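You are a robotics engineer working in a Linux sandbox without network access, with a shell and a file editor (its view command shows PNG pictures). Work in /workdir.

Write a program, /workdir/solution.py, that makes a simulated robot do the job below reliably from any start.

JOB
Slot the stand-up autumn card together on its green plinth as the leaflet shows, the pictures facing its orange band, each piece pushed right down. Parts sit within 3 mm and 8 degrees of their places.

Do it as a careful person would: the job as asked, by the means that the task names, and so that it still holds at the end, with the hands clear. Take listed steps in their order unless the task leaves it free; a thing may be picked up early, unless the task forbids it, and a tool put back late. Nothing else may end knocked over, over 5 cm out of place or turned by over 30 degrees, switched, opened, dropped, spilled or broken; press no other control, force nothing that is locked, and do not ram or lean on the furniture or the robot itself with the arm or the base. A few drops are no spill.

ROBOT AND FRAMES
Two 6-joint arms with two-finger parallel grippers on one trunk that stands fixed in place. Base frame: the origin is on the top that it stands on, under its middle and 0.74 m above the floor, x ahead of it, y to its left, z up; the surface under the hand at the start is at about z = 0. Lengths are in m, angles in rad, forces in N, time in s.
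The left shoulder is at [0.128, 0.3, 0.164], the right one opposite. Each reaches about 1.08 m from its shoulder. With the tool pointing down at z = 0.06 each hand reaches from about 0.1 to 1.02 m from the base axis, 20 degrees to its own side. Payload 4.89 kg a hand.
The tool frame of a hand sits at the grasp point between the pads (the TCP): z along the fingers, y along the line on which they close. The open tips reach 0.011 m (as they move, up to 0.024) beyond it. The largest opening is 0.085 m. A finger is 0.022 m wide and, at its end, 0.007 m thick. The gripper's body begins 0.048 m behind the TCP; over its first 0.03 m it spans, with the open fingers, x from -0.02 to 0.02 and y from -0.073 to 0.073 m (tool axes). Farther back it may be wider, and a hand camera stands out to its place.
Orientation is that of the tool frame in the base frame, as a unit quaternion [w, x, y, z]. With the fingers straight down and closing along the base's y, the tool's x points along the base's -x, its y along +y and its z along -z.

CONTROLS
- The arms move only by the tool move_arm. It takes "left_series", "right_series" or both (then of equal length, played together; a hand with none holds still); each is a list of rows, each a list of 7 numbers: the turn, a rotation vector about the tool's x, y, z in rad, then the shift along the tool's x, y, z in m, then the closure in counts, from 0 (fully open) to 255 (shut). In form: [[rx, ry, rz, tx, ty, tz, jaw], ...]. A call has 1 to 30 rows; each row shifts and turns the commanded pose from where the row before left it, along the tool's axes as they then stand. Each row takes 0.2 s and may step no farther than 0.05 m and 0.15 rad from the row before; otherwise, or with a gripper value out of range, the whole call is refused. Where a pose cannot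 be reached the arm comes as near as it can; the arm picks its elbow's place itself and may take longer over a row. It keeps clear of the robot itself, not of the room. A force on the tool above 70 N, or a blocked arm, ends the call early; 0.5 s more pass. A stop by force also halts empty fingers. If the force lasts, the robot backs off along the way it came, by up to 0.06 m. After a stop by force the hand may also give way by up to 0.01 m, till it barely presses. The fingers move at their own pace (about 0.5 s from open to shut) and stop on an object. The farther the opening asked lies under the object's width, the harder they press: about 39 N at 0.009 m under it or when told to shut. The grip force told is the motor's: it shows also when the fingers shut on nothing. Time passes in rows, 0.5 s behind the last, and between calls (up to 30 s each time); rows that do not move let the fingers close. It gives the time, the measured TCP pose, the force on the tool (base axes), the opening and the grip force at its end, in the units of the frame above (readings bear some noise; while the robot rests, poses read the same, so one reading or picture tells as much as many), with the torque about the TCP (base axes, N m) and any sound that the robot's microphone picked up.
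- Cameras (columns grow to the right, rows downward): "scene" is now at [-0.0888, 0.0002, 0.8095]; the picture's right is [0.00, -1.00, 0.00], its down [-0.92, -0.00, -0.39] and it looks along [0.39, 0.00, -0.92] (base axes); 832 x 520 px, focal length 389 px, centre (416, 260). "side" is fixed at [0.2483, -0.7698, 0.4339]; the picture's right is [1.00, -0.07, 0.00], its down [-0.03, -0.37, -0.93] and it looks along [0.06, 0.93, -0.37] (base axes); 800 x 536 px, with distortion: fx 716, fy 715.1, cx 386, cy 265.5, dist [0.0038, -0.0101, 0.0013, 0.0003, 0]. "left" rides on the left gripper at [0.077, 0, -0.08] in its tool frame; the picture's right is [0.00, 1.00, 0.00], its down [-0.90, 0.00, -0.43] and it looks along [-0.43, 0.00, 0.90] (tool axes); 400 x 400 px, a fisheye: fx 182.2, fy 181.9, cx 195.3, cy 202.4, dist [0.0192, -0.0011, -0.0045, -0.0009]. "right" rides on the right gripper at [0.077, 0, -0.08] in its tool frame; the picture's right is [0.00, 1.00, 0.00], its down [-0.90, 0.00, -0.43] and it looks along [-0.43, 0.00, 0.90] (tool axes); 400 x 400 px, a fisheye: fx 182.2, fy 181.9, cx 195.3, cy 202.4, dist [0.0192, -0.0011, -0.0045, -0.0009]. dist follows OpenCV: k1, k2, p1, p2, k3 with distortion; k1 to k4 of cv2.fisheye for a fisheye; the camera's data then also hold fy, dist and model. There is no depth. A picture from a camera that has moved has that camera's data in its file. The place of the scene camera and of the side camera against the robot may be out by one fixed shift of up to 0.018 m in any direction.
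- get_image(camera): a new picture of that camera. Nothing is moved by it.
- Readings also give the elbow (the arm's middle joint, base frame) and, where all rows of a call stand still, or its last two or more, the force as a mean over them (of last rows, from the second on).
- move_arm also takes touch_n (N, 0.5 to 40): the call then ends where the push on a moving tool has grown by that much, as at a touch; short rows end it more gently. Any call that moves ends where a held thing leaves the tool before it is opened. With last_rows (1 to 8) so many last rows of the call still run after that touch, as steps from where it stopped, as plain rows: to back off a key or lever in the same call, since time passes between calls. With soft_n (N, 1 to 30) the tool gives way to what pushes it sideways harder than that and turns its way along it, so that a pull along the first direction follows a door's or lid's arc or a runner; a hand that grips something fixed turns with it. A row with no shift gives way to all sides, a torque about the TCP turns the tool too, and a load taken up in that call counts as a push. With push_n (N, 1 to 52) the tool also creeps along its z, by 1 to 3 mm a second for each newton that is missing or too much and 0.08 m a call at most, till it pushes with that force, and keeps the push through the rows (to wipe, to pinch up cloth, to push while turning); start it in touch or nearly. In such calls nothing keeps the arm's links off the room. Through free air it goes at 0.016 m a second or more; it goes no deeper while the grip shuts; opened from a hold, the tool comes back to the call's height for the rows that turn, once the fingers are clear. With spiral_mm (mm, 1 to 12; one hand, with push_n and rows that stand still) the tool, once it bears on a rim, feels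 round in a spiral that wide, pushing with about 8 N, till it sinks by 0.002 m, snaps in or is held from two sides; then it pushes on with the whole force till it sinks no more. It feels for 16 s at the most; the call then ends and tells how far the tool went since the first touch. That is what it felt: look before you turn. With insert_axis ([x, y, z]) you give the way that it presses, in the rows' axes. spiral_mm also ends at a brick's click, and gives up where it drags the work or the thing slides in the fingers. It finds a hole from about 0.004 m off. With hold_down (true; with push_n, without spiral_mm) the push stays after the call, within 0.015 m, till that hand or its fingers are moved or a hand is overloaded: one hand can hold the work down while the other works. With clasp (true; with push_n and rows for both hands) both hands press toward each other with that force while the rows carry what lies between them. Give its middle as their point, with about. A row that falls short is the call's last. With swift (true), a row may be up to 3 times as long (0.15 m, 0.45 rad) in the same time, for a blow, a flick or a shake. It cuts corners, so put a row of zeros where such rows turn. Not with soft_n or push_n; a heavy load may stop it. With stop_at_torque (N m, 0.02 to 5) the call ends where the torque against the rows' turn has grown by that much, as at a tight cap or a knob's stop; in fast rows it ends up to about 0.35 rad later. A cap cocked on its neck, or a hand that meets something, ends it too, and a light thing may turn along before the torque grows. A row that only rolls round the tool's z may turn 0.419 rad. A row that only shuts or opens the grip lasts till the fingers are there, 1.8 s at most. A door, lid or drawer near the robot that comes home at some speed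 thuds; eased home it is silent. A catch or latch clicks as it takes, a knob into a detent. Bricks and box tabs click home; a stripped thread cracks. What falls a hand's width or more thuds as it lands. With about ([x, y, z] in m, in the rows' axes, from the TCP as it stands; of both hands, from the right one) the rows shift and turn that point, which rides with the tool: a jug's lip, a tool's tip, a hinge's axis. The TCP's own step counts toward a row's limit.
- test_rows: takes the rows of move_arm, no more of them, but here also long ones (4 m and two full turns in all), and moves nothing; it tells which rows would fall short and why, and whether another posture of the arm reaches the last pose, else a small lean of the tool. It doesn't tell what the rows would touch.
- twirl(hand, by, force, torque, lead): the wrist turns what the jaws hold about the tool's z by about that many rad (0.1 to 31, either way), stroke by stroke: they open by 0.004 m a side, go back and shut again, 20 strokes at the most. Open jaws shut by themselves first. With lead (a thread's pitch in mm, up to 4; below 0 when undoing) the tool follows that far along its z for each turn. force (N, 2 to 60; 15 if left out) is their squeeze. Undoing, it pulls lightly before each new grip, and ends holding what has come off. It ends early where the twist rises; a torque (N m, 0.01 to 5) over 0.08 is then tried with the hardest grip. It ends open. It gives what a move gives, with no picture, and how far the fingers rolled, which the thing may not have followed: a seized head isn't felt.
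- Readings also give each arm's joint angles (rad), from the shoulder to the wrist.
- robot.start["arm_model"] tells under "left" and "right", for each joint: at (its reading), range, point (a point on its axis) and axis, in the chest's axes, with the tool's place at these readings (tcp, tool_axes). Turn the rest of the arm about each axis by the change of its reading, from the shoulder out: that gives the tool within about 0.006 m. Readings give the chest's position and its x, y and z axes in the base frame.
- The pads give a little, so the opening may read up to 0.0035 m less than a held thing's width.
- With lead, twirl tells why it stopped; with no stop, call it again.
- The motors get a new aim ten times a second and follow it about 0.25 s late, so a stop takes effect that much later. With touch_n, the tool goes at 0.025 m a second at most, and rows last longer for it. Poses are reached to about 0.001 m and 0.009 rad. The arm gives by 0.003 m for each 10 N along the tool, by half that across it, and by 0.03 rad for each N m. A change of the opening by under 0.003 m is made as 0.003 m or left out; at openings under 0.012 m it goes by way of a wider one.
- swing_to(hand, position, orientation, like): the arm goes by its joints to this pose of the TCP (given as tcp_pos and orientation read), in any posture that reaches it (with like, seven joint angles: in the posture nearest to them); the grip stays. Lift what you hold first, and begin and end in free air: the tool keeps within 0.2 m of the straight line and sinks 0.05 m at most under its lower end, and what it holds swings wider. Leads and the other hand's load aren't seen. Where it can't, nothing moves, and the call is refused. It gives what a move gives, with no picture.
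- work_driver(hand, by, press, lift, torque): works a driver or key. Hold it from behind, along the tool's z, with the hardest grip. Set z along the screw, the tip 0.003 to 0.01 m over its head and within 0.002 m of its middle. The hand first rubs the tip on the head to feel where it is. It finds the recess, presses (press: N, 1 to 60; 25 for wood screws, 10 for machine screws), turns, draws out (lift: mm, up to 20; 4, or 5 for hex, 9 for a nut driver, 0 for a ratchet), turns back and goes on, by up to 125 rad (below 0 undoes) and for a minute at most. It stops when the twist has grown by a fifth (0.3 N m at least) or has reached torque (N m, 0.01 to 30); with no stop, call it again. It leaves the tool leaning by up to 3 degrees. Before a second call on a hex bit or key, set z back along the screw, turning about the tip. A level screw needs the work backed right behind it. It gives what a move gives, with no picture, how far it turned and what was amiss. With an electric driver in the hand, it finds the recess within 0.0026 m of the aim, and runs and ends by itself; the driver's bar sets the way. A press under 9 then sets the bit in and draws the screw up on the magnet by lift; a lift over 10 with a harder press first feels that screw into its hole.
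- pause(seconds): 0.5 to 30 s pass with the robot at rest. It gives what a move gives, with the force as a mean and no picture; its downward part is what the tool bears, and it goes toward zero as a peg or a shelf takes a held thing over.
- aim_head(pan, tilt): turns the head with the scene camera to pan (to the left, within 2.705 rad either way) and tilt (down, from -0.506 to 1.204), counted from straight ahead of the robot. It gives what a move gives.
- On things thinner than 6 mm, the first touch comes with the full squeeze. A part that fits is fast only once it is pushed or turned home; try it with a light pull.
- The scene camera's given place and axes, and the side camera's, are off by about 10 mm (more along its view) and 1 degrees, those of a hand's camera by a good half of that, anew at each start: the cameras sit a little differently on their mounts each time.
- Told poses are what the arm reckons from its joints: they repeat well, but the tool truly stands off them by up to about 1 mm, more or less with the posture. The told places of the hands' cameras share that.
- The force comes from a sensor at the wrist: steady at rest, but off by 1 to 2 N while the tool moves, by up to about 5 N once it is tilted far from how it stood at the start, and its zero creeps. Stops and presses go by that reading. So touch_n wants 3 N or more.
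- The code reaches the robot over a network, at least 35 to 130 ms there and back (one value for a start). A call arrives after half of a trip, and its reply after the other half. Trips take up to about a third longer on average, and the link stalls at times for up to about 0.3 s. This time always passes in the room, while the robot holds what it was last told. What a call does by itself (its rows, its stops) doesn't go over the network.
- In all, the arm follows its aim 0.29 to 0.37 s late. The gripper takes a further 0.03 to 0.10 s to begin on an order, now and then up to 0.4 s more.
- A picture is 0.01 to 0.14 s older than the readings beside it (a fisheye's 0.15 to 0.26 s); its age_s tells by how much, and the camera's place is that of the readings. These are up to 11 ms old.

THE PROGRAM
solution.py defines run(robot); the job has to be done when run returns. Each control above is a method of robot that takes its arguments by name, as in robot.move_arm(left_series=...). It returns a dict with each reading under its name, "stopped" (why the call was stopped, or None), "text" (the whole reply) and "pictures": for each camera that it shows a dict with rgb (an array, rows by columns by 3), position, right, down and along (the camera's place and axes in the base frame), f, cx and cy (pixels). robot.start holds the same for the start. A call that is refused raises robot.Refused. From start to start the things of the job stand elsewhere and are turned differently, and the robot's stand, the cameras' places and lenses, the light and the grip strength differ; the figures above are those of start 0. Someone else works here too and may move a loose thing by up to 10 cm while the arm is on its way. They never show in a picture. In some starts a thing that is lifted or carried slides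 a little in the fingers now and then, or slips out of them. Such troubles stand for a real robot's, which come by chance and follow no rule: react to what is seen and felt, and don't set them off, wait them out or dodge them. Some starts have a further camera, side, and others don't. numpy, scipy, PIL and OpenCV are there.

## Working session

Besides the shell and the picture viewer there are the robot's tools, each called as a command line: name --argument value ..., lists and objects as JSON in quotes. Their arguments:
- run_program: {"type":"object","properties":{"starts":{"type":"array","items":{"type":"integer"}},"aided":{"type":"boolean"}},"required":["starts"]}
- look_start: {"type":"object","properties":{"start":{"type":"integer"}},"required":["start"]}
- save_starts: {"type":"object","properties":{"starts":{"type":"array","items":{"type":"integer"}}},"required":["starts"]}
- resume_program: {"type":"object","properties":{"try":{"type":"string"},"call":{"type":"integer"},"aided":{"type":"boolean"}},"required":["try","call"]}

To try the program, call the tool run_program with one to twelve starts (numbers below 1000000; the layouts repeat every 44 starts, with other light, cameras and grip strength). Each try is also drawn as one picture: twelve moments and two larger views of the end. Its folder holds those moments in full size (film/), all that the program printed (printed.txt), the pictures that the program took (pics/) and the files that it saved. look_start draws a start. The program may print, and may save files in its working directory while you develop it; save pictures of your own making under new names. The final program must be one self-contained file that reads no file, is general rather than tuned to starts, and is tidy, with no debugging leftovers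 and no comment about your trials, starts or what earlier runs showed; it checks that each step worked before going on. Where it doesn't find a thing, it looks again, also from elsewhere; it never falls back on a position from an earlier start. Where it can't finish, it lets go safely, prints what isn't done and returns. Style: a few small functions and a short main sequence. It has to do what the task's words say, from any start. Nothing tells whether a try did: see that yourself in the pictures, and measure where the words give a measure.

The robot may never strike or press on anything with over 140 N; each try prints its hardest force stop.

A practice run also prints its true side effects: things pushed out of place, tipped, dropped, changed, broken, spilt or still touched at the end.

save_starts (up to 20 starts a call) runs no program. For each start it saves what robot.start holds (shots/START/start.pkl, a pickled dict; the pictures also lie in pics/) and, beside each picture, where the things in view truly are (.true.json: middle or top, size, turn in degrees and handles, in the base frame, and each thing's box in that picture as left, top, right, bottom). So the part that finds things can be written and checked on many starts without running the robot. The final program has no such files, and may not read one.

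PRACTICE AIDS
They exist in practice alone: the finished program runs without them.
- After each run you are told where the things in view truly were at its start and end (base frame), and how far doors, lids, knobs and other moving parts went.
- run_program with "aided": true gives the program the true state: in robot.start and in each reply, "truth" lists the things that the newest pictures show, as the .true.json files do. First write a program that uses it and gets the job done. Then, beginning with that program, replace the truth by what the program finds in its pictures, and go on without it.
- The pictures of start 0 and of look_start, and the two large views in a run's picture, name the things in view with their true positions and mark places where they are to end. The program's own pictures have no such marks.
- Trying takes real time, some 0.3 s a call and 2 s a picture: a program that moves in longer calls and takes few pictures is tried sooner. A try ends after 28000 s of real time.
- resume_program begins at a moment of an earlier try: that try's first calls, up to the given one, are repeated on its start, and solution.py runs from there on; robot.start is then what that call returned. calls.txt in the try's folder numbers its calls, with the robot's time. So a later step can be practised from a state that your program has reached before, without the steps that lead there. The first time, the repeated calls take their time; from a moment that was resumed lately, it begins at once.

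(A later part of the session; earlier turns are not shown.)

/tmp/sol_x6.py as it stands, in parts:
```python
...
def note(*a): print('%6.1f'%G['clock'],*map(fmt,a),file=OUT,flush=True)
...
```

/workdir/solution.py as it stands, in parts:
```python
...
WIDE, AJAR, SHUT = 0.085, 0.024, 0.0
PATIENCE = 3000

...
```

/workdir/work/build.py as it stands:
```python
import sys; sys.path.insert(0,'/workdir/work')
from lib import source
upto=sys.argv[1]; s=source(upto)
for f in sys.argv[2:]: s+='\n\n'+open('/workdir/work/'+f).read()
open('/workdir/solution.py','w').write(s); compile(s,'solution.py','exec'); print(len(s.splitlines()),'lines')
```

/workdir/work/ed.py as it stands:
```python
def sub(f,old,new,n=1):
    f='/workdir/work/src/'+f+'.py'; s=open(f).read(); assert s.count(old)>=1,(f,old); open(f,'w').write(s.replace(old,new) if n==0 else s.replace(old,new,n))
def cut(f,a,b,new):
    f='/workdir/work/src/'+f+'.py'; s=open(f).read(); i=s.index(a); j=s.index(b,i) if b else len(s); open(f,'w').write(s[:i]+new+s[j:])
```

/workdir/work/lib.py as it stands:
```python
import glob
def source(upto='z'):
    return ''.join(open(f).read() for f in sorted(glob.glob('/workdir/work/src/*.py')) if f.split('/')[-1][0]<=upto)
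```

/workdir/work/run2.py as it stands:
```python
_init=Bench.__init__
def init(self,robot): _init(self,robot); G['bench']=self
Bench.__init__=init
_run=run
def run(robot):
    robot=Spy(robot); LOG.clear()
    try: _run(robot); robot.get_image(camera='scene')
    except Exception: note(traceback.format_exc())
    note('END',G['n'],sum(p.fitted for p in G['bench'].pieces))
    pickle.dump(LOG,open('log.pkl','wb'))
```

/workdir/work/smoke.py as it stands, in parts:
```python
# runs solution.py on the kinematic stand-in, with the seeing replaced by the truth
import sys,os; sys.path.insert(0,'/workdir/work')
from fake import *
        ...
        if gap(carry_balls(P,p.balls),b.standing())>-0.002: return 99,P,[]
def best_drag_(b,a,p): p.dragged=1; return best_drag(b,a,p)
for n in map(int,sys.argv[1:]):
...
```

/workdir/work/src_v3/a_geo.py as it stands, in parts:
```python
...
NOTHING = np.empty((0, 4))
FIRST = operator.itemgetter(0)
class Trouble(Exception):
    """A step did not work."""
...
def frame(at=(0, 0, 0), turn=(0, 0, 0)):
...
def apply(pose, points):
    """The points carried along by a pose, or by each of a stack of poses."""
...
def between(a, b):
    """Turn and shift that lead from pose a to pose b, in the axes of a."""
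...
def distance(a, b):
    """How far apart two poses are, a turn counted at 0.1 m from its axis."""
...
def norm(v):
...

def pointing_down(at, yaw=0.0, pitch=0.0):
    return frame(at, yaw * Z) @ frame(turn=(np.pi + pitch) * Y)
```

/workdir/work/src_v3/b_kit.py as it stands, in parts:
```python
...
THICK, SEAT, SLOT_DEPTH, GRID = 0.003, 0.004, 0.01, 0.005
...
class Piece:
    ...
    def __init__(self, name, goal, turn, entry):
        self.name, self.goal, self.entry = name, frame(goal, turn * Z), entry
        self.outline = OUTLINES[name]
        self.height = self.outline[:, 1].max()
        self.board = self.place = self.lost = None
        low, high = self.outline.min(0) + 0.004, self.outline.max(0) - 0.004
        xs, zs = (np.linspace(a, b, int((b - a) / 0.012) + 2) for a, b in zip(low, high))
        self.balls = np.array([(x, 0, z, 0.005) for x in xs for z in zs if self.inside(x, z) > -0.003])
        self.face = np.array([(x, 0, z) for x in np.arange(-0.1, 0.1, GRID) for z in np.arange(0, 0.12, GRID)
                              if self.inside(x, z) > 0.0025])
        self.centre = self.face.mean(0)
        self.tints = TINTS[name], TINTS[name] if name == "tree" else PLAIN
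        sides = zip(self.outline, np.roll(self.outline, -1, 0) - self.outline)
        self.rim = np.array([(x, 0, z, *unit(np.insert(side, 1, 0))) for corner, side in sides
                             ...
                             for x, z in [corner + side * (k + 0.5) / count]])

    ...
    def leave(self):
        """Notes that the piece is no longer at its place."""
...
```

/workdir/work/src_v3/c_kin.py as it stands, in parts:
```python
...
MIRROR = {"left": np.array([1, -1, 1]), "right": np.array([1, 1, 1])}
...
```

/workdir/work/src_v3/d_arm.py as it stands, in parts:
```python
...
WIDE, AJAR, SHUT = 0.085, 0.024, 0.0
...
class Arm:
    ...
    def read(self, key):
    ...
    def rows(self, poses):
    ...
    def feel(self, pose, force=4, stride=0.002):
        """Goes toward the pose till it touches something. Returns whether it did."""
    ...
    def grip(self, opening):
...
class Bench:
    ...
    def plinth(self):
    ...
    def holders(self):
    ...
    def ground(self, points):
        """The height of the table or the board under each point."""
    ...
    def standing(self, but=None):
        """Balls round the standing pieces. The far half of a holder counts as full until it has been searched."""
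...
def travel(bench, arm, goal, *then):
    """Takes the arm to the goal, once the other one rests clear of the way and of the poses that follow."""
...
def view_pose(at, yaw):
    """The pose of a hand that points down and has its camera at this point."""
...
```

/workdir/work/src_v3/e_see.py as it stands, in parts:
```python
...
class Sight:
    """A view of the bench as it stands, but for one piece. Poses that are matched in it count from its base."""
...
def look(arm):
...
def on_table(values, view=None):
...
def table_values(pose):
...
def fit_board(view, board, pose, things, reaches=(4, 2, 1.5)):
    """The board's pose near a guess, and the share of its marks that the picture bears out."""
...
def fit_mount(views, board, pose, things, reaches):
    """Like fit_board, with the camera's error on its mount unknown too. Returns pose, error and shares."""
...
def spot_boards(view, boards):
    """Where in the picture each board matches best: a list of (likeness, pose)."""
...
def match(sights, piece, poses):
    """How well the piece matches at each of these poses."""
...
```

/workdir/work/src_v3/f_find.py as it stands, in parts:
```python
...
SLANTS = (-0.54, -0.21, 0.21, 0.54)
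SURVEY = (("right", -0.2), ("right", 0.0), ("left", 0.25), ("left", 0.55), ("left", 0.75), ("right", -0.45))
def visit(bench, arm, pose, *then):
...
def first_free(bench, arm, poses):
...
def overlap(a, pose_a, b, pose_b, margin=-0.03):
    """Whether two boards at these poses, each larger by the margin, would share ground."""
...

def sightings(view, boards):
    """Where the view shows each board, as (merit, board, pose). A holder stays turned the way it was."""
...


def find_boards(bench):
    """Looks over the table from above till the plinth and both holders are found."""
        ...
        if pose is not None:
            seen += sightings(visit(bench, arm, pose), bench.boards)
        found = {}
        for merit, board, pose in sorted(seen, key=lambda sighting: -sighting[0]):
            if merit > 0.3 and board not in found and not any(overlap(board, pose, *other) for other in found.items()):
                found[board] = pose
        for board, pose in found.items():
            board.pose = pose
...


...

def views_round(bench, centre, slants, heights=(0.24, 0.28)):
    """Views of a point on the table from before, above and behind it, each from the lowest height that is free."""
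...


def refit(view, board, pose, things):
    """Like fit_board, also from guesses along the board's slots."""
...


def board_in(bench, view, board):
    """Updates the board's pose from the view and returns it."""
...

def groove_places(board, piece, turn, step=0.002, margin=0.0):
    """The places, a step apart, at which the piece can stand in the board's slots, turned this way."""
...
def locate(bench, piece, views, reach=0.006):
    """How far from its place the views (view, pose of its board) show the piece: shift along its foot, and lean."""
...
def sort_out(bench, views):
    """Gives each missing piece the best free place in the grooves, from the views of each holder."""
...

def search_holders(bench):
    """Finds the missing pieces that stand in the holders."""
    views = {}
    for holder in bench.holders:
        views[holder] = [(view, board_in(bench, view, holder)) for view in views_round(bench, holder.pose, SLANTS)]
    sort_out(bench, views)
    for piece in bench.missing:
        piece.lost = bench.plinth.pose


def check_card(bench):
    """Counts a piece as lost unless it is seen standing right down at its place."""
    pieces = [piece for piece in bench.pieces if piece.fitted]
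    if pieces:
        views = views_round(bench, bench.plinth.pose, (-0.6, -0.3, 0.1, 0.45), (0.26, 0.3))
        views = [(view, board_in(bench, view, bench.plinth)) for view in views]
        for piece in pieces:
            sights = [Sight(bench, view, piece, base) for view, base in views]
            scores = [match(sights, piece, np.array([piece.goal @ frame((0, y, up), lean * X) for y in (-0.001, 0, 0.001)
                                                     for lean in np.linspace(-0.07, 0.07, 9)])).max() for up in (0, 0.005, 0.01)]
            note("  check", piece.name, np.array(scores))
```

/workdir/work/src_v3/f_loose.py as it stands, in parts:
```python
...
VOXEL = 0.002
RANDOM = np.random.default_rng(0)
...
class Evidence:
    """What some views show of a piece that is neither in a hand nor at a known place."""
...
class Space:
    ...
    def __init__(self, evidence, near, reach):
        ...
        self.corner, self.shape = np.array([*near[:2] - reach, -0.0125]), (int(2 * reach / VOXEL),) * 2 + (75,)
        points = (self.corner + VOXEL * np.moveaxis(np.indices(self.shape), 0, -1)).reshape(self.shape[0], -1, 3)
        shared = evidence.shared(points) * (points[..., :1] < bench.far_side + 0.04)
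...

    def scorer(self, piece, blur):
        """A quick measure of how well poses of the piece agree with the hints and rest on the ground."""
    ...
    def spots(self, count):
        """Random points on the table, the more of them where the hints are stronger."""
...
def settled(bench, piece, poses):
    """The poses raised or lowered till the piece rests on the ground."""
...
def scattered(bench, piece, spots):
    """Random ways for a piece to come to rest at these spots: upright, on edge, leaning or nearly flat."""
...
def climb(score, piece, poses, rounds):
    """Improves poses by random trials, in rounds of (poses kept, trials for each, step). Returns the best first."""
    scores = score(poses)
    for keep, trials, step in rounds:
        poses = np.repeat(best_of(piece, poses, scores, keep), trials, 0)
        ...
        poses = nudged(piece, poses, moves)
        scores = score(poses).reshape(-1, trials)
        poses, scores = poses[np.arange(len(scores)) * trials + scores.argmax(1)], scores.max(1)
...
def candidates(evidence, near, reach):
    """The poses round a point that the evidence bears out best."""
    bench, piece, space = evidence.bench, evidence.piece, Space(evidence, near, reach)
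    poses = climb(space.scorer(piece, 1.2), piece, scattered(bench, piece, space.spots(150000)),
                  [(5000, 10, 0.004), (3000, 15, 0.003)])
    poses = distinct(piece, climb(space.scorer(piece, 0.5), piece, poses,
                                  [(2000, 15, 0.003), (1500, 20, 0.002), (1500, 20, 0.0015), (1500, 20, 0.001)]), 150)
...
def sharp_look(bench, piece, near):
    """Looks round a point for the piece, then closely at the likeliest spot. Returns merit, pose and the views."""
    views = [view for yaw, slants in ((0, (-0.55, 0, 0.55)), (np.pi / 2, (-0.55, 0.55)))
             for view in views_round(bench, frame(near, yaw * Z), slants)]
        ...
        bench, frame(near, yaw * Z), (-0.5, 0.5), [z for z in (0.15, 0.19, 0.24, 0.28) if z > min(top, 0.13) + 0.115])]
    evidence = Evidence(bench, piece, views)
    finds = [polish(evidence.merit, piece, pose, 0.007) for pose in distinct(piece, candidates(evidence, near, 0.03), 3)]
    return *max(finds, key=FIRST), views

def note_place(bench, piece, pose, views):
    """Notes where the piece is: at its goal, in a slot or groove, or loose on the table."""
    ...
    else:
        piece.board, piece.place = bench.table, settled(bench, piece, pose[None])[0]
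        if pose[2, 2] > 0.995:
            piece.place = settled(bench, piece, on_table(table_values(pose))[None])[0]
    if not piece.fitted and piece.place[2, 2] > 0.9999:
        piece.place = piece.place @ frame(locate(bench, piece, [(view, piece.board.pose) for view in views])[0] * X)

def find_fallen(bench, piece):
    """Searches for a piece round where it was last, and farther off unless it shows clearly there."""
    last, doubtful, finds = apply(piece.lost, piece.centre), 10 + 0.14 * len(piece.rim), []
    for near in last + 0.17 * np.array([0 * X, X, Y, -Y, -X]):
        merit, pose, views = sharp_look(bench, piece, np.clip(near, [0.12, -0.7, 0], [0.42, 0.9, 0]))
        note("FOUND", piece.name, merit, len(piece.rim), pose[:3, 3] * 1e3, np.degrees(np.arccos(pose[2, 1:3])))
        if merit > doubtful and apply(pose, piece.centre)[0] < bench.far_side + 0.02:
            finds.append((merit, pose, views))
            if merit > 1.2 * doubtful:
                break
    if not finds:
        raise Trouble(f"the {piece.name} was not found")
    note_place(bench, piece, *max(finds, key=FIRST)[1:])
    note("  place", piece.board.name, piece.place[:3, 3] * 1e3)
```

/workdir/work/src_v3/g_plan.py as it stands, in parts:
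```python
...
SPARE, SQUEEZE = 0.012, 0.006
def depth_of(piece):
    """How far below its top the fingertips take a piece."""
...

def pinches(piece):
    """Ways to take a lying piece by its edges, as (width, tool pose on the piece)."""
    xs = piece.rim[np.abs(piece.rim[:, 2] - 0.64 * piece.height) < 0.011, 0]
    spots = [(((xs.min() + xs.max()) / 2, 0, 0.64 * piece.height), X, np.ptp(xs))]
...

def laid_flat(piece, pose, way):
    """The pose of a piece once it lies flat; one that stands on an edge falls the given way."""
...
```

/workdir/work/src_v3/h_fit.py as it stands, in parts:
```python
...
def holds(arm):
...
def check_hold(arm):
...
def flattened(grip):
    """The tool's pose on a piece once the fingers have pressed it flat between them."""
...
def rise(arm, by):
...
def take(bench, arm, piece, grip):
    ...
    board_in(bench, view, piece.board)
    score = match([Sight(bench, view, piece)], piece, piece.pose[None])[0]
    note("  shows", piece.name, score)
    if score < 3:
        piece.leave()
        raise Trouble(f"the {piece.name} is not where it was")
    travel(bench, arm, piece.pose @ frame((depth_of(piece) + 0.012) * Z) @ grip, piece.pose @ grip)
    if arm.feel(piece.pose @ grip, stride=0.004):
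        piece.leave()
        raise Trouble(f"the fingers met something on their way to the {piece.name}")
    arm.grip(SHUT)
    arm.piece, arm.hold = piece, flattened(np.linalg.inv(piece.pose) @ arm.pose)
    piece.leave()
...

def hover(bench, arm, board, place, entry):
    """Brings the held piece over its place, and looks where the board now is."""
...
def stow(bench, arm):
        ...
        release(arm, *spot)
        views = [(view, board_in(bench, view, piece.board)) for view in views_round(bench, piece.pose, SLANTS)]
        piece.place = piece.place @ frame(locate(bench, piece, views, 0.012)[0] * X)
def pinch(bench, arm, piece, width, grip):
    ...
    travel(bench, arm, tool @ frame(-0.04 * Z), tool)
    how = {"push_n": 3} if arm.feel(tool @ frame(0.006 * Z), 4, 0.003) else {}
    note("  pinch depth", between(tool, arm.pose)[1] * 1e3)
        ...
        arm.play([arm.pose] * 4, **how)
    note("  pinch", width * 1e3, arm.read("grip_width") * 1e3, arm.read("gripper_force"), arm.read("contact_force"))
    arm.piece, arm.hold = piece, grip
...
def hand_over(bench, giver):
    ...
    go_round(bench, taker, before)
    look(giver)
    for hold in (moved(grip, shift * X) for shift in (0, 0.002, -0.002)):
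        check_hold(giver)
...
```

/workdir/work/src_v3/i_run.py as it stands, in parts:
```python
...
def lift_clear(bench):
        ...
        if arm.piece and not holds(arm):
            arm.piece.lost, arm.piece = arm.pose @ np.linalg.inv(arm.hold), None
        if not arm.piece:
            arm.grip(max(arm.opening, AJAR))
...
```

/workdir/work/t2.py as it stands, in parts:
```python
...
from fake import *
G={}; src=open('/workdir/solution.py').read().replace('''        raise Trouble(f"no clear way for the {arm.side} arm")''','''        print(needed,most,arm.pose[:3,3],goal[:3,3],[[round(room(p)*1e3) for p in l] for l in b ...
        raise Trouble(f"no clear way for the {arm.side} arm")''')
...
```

View /tmp/m.png

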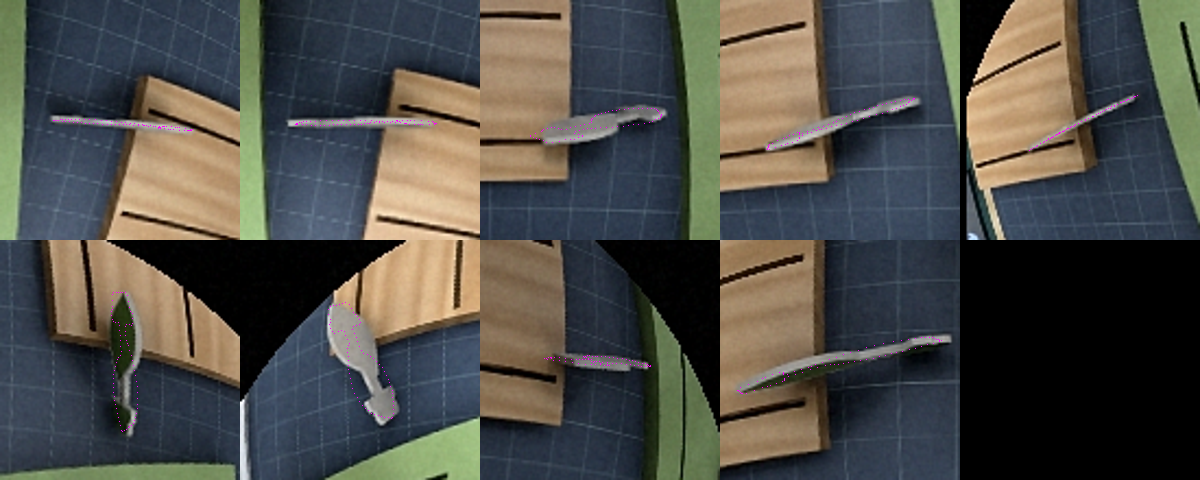

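```bash
cd /workdir/work; cat > /tmp/e.py <<'E'
import sys; sys.path.insert(0,'/workdir/work')
from ed import *
sub('a_geo','''def pointing_down(''','''def in_parts(function, rows, size=10000):
    """The function of many rows, worked out part by part to save memory."""
    return np.concatenate([function(rows[first:first + size]) for first in range(0, len(rows), size)])


def pointing_down(''')
sub('b_kit','''        self.board = self.place = self.lost = None
''','''        self.board = self.place = self.lost = None
        self.slipped, self.vain_searches = False, 0
''')
# boards
cut('f_find','def sightings','def find_boards','''def sightings(bench, view):
    """Where the view shows each board, as (merit, board, pose). A holder stays turned the way it was."""
    for board, (score, pose) in zip(bench.boards, spot_boards(view, bench.boards)):
        if view.arm.calibrated:
            stayed, share = fit_board(view, board, board.pose, bench.standing())
            yield share - 0.5, board, stayed
            pose, share = refit(view, board, pose, NOTHING)
        else:
            pose, _, (share,) = fit_mount([view], board, pose, NOTHING, (4, 2, 1.5))
        if board.name != "plinth" and board.pose is not None and board.pose[:3, 0] @ pose[:3, 0] < 0:
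            pose = pose @ frame(turn=np.pi * Z)
        yield score * share, board, pose


''')
sub('f_find','''            seen += sightings(visit(bench, arm, pose), bench.boards)
        found = {}
        for merit, board, pose in sorted(seen, key=lambda sighting: -sighting[0]):
            if merit > 0.3 and board not in found and not any(overlap(board, pose, *other) for other in found.items()):
                found[board] = pose
''','''            seen += sightings(bench, visit(bench, arm, pose))
        found, least = {}, 0.3 if count < len(SURVEY) else 0.2
        for merit, board, pose in sorted(seen, key=FIRST, reverse=True):
            taken = board in found or any(overlap(board, pose, *other) for other in found.items())
            if merit > least and not taken:
                found[board] = pose
''')
cut('f_find','def views_round','def refit','''def views_round(bench, centre, slants=SLANTS, heights=(0.24, 0.28), spin=0):
    """Views of a point on the table from before and behind it, each from the lowest height that is free.

    What counts as before moves on round the point by spin from view to view."""
    views, (x, y, yaw) = [], table_values(centre)
    arms = sorted((arm for arm in bench.arms.values() if arm.calibrated), key=lambda arm: y * MIRROR[arm.side][1])
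    for count, slant in enumerate(slants):
        front = on_table((x, y, yaw + count * spin))
        poses = [front @ view_pose([0, slant * z, z], k * np.pi / 4) for z in heights for k in (0, 4, 1, 3, 5, 7, 2, 6)]
        for arm in arms:
            pose = first_free(bench, arm, poses)
            if pose is not None:
                views.append(visit(bench, arm, pose))
                break
    if not views:
        raise Trouble("no hand can look at that spot")
    return views


''')
sub('f_find','''def groove_places(''','''def board_views(bench, board, centre, *how):
    """Views round a spot on a board, each with the pose that it shows the board at."""
    return [(view, board_in(bench, view, board)) for view in views_round(bench, centre, *how)]


def groove_places(''')
cut('f_find','def search_holders',None,'''def search_holders(bench):
    """Finds the missing pieces that stand in the holders."""
    sort_out(bench, {holder: board_views(bench, holder, holder.pose) for holder in bench.holders})
    for piece in bench.missing:
        piece.lost = bench.plinth.pose


def seating(bench, piece, views, place):
    """How well the views of a board show the piece right down at this place, and how well standing on top of it."""
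    sights = [Sight(bench, view, piece, base) for view, base in views]
    return [match(sights, piece, np.array([place @ frame((0, y, up), lean * X) for y in (-0.001, 0, 0.001)
                                           for lean in np.linspace(-0.07, 0.07, 9)])).max() for up in (0, SLOT_DEPTH)]


def check_card(bench):
    """Counts a piece as lost unless it is seen standing right down at its place."""
    pieces = [piece for piece in bench.pieces if piece.fitted]
    if pieces:
        views = board_views(bench, bench.plinth, bench.plinth.pose, (-0.6, -0.3, 0.1, 0.45), (0.26, 0.3))
        for piece in pieces:
            down, on_top = seating(bench, piece, views, piece.goal)
            note("  check", piece.name, down, on_top)
            if down < max(4, 0.6 * on_top):
                piece.leave()


def look_again(bench, piece):
    """Finds from several views just where a piece stands. It counts as lost if they do not show it."""
    views = board_views(bench, piece.board, piece.pose)
    piece.place = piece.place @ frame(locate(bench, piece, views, 0.012)[0] * X)
    note("  again", piece.name, *seating(bench, piece, views, piece.place))
    if seating(bench, piece, views, piece.place)[0] < 4:
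        piece.leave()
        raise Trouble(f"the {piece.name} is not where it was")


def slid_back(bench, piece):
    """Looks whether a piece has dropped into a slot right under the hand that it left. Returns whether it has."""
    for board in bench.boards:
        places = [piece.goal] if board is bench.plinth else [place for turn in (0, np.pi)
                                                             for place in groove_places(board, piece, turn, 0.001)]
        places = [place for place in places
                  if distance(on_table(table_values(piece.lost)), on_table(table_values(board.pose @ place))) < 0.015]
        if places:
            views = board_views(bench, board, piece.lost)
            sights = [Sight(bench, view, piece, base) for view, base in views]
            place = places[match(sights, piece, np.array(places)).argmax()]
            down, on_top = seating(bench, piece, views, place)
            note("  back", piece.name, board.name, down, on_top, len(piece.rim))
            if down > max(0.15 * len(piece.rim), 1.5 * on_top):
                piece.board, piece.place = board, place
    return piece.board is not None


''')
# loose
cut('f_loose','''        points = (self.corner + VOXEL''','''    def scorer''','''        row = self.corner + VOXEL * np.indices((1, *self.shape[1:])).reshape(3, -1).T

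        def slabs(counts):
            points = row + VOXEL * counts[:, None, None] * X
            shared = evidence.shared(points) * (points[..., :1] < bench.far_side + 0.04)
            return np.dstack([shared, points[..., 2] - bench.ground(points)]).astype(np.float32)

        self.values = in_parts(slabs, np.arange(self.shape[0]), 10).reshape(*self.shape, 3)
        self.values[[0, -1]] = self.values[:, [0, -1]] = 0

''')
sub('f_loose','''    scores = score(poses)
    for keep''','''    scores = in_parts(score, poses)
    for keep''')
sub('f_loose','scores = score(poses).reshape(-1, trials)','scores = in_parts(score, poses).reshape(-1, trials)')
sub('f_loose','''    poses = climb(space.scorer(piece, 1.2), piece, scattered(bench, piece, space.spots(150000)),
                  [(5000, 10, 0.004), (3000, 15, 0.003)])
''','''    poses = in_parts(functools.partial(scattered, bench, piece), space.spots(150000))
    poses = climb(space.scorer(piece, 1.2), piece, poses, [(5000, 10, 0.004), (3000, 15, 0.003)])
''')
cut('f_loose','''    views = [view for yaw, slants in''','''    evidence = Evidence(bench, piece, views)
    finds''','''    views = views_round(bench, frame(near, RANDOM.uniform(0, 2 * np.pi) * Z), [0.55] * 5, spin=0.4 * np.pi)
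    pose = candidates(Evidence(bench, piece, views), near, 0.15)[0]
    near, top = apply(pose, piece.centre), apply(pose, piece.rim[:, :3])[:, 2].max()
    heights = [z for z in (0.15, 0.19, 0.24, 0.28) if z > min(top, 0.13) + 0.115]
    yaw = np.arctan2(pose[1, 1], pose[0, 1]) + np.pi / 4
    views += views_round(bench, frame(near, yaw * Z), [0.5] * 4, heights, np.pi / 2)
''')
sub('f_loose','''        piece.board, piece.place = bench.table, settled(bench, piece, pose[None])[0]
        if pose[2, 2] > 0.995:
            piece.place = settled(bench, piece, on_table(table_values(pose))[None])[0]
''','''        piece.board, piece.place = bench.table, levelled(bench, piece, pose)
''')
sub('f_loose','''def note_place(''','''def laid_flat(piece, pose, way=0 * X):
    """The pose of a piece once it lies flat; one that stands on an edge falls the given way."""
    normal, centre = pose[:3, 1], apply(pose, piece.centre)
    tip = Rotation.align_vectors([Z], [normal * np.sign(normal @ (Z - 0.2 * way))])[0].as_rotvec()
    return frame(centre, tip) @ frame(-centre) @ pose


def levelled(bench, piece, pose):
    """The pose at rest on the ground. A piece that nearly stands, or nearly lies flat unpropped, does so wholly."""
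    if pose[2, 2] > 0.995:
        pose = on_table(table_values(pose))
    elif abs(pose[2, 1]) > 0.985:
        flat = settled(bench, piece, laid_flat(piece, pose)[None])[0]
        centre = apply(flat, piece.centre[None])
        if centre[0, 2] - bench.ground(centre)[0] < THICK:
            return flat
    return settled(bench, piece, pose[None])[0]


def note_place(''')
cut('g_plan','def laid_flat','def best_drag','')
cut('f_loose','def find_fallen',None,'''def find_fallen(bench, piece):
    """Searches for a piece round where it was last, and farther off unless it shows clearly there."""
    slipped, piece.slipped = piece.slipped, False
    if slipped and slid_back(bench, piece):
        return
    last, finds = apply(piece.lost, piece.centre), []
    doubtful = (10 + 0.14 * len(piece.rim)) * 0.8 ** piece.vain_searches
    for near in last + 0.17 * np.array([0 * X, X, Y, -Y, -X]):
        merit, pose, views = sharp_look(bench, piece, np.clip(near, [0.12, -0.7, 0], [0.42, 0.9, 0]))
        note("FOUND", piece.name, merit, doubtful, apply(pose, piece.centre) * 1e3, np.degrees(np.arccos(pose[2, 1:3])))
        centre = apply(pose, piece.centre)
        merit *= 1 - max(0, norm((centre - last)[:2]) - 0.1)
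        if merit > doubtful and centre[0] < bench.far_side + 0.02:
            finds.append((merit, pose, views))
            if merit > 1.2 * doubtful:
                break
    piece.vain_searches = 0 if finds else piece.vain_searches + 1
    if not finds:
        raise Trouble(f"the {piece.name} was not found")
    note_place(bench, piece, *max(finds, key=FIRST)[1:])
    note("  place", piece.board.name, piece.place[:3, 3] * 1e3)
''')
# handling
cut('h_fit','''    score = match([Sight(bench, view, piece)], piece, piece.pose[None])[0]''','''def hover''','''    note("  shows", piece.name, match([Sight(bench, view, piece)], piece, piece.pose[None])[0])
    if match([Sight(bench, view, piece)], piece, piece.pose[None])[0] < 4:
        look_again(bench, piece)
    pose = piece.pose
    travel(bench, arm, pose @ frame((depth_of(piece) + 0.012) * Z) @ grip, pose @ grip)
    piece.leave()
    if arm.feel(pose @ grip, stride=0.004):
        raise Trouble(f"the fingers met something on their way to the {piece.name}")
    arm.grip(SHUT)
    if not holds(arm):
        raise Trouble(f"the fingers missed the {piece.name}")
    arm.piece, arm.hold = piece, flattened(np.linalg.inv(pose) @ arm.pose)
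    rise(arm, 0.04)
    check_hold(arm)


''')
cut('h_fit','''        views = [(view, board_in(bench, view, piece.board))''','''

def pinch''','''        look_again(bench, piece)
''')
cut('h_fit','''    how = {"push_n": 3}''','''    note("  pinch", width''','''    piece.leave()
    arm.feel(tool @ frame(0.006 * Z), 4, 0.003)
    note("  pinch depth", between(tool, arm.pose)[1] * 1e3)
    if between(tool, arm.pose)[1][2] < -0.003:
        raise Trouble(f"the fingers met something on their way to the {piece.name}")
    for opening in np.linspace(width + SPARE, width - SQUEEZE, 6)[1:]:
        arm.grip(opening)
''')
sub('h_fit','''    look(giver)
''','',0)
sub('i_run','''            arm.piece.lost, arm.piece = arm.pose @ np.linalg.inv(arm.hold), None
''','''            arm.piece.lost, arm.piece.slipped = arm.pose @ np.linalg.inv(arm.hold), True
            arm.piece = None
''')
E
python /tmp/e.py; grep -n "sightings\|views_round(" src/*.py smoke.py fake.py | cut -c1-170; sed -i 's/^montage.*//' t36.py; python t36.py | tail -7
```

```text
src/f_find.py:27:def sightings(bench, view):
src/f_find.py:48:            seen += sightings(bench, visit(bench, arm, pose))
src/f_find.py:78:def views_round(bench, centre, slants=SLANTS, heights=(0.24, 0.28), spin=0):
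src/f_find.py:118:    return [(view, board_in(bench, view, board)) for view in views_round(bench, centre, *how)]
src/f_loose.py:161:    views = views_round(bench, frame(near, RANDOM.uniform(0, 2 * np.pi) * Z), [0.55] * 5, spin=0.4 * np.pi)
src/f_loose.py:166:    views += views_round(bench, frame(near, yaw * Z), [0.5] * 4, heights, np.pi / 2)
smoke.py:25:    views_round(b,frame(near),(-.5,.5))
smoke.py:35:    G_.update(FLOOR=0,holds=lambda a:a.opening!=0.025,lower=lower_,find_boards=fb,sightings=lambda v,B:[(1,b,b.pose) for b in B],board_in=lambda b,v,bd:bd.pos
[array([34., -9., 25.]), array([ 35., -17.,  25.]), array([ 33., -25.,  23.]), array([ 33., -12.,  23.]), array([33.,  1., 23.]), array([ 45., -12.,  23.]), array([ 19., -12.,  23.]), array([ 38., -33.,  18.]), array([ 38., -14.,  18.])]
e4.0 98/66 y155 s14.6 m34.0 83.16494086560355
e2.2 112/66 y0 s15.2 m35.7 95.6115180373712
e28.9 175/66 y-165 s13.5 m27.0 85.78650189110425
e47.5 53/66 y165 s13.2 m26.4 75.43934624571855
15.608489036560059 334.52
13.84518051147461 399.86 [ 0.38 -0.27  0.03]
```

```bash
cd /workdir/work; cat > final.py <<'E'
# builds the final single file: the sources without their notes
import re,sys; sys.path.insert(0,'/workdir/work')
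from lib import source
s=''.join(l for l in source().splitlines(True) if not re.match(r'\s*note\(',l))
s=re.sub(r'\n{4,}','\n\n\n',s); s=re.sub(r'([^\n])\n{1,2}(# -----)',r'\1\n\n\n\2',s).rstrip()+'\n'
assert 'note(' not in s.replace('note_place(','') and 'G[' not in s
compile(s,'solution.py','exec'); open(sys.argv[1] if len(sys.argv)>1 else '/workdir/solution.py','w').write(s)
print(len(s.splitlines()),'lines; long:',[i+1 for i,l in enumerate(s.splitlines()) if len(l)>120])
E
python final.py /tmp/final.py; python -m pyflakes /tmp/final.py 2>&1 | head; cat smoke.py | sed -n 28,50p | cut -c1-420
```

```text
python3.13: No module named pyflakes
        P=settled(b,p,(frame(near+RANDOM.normal(0,0.04,3),RANDOM.uniform(0,7)*Z)@frame(turn=RANDOM.choice([0,np.pi/2,-np.pi/2] if p.name!='backdrop' else [0])*X)@frame(-p.centre))[None])[0]
        if gap(carry_balls(P,p.balls),b.standing())>-0.002: return 99,P,[]
def best_drag_(b,a,p): p.dragged=1; return best_drag(b,a,p)
for n in map(int,sys.argv[1:]):
    def fb(b):
        if b.plinth.pose is None: G_['from_truth'](b,things(n))
        else: find_boards(b)
    G_.update(FLOOR=0,holds=lambda a:a.opening!=0.025,lower=lower_,find_boards=fb,sightings=lambda v,B:[(1,b,b.pose) for b in B],board_in=lambda b,v,bd:bd.pose,fit_mount=lambda v,b,p,*a:(p,np.eye(4),[1]),match=lambda s,p,pl:np.ones(len(pl))*99,locate=lambda *a:np.zeros(2),sharp_look=sharp,best_drag=best_drag_)
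    G_['G'].pop('rng',0); G_['G']['clock']=0; G_['note']('START',n); f=F(n); G_['run'](f); print('start',n,f.calls,'calls',round(f.r['clock']),'s',flush=True)
G_['OUT'].flush()
os.system(r'grep -v "  lower\|  shows\|  lean\|PLAN\|boards\|  check\|  calib\|  p[ial]\|FOUND\|test drop" notes.txt | cut -c1-200 > /tmp/smoke%s.txt'%sys.argv[1])Traceback (most recent call last):
  File "/workdir/work/final.py", line 6, in <module>
    assert 'note(' not in s.replace('note_place(','') and 'G[' not in s
           ^^^^^^^^^^^^^^^^^^^^^^^^^^^^^^^^^^^^^^^^^^^^^^^^^^^^^^^^^^^^
AssertionError
```

```bash
cd /workdir/work; sed -i "s/^assert .*/assert not re.search(r'\\\\bnote\\\\(|\\\\bG\\\\[',s)/" final.py; python final.py /tmp/final.py; python - <<'E'
import re
s=open('/workdir/work/smoke.py').read()
s=s.replace("sightings=lambda v,B:[(1,b,b.pose) for b in B]","sightings=lambda B,v:[(1,b,b.pose) for b in B.boards],seating=lambda *a:[99,0]")
open('/workdir/work/smoke.py','w').write(s)
E
(timeout 500 python smoke.py 0 1 18 2>&1 | tail -5; cat /tmp/smoke0.txt | tail -30 | cut -c1-140) & (timeout 500 python smoke.py 26 29 36 2>&1 | tail -5;) ; wait
```

```text
1734 lines; long: [118, 120, 124, 619, 700, 723, 857, 894, 940, 944, 1039, 1045, 1140, 1167, 1192, 1193, 1365, 1488, 1601]
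start 26 195 calls 412 s
The card stands on its plinth.
start 29 192 calls 410 s
The card stands on its plinth.
start 36 187 calls 397 s
start 0 187 calls 393 s
The card stands on its plinth.
start 1 198 calls 426 s
The card stands on its plinth.
start 18 188 calls 419 s
   0.0 START 0
 393.4 END 276 11
   0.0 START 1
  46.1 SLIDE 5.00 [120.   0.   0.]
 426.0 END 295 11
   0.0 START 18
 419.1 END 277 11
```

```bash
cd /workdir/work; python build.py z spy.py run2.py; sed -i 's/^PATIENCE = 3000/PATIENCE = 1800/' ../solution.py
```

```text
1829 lines
```

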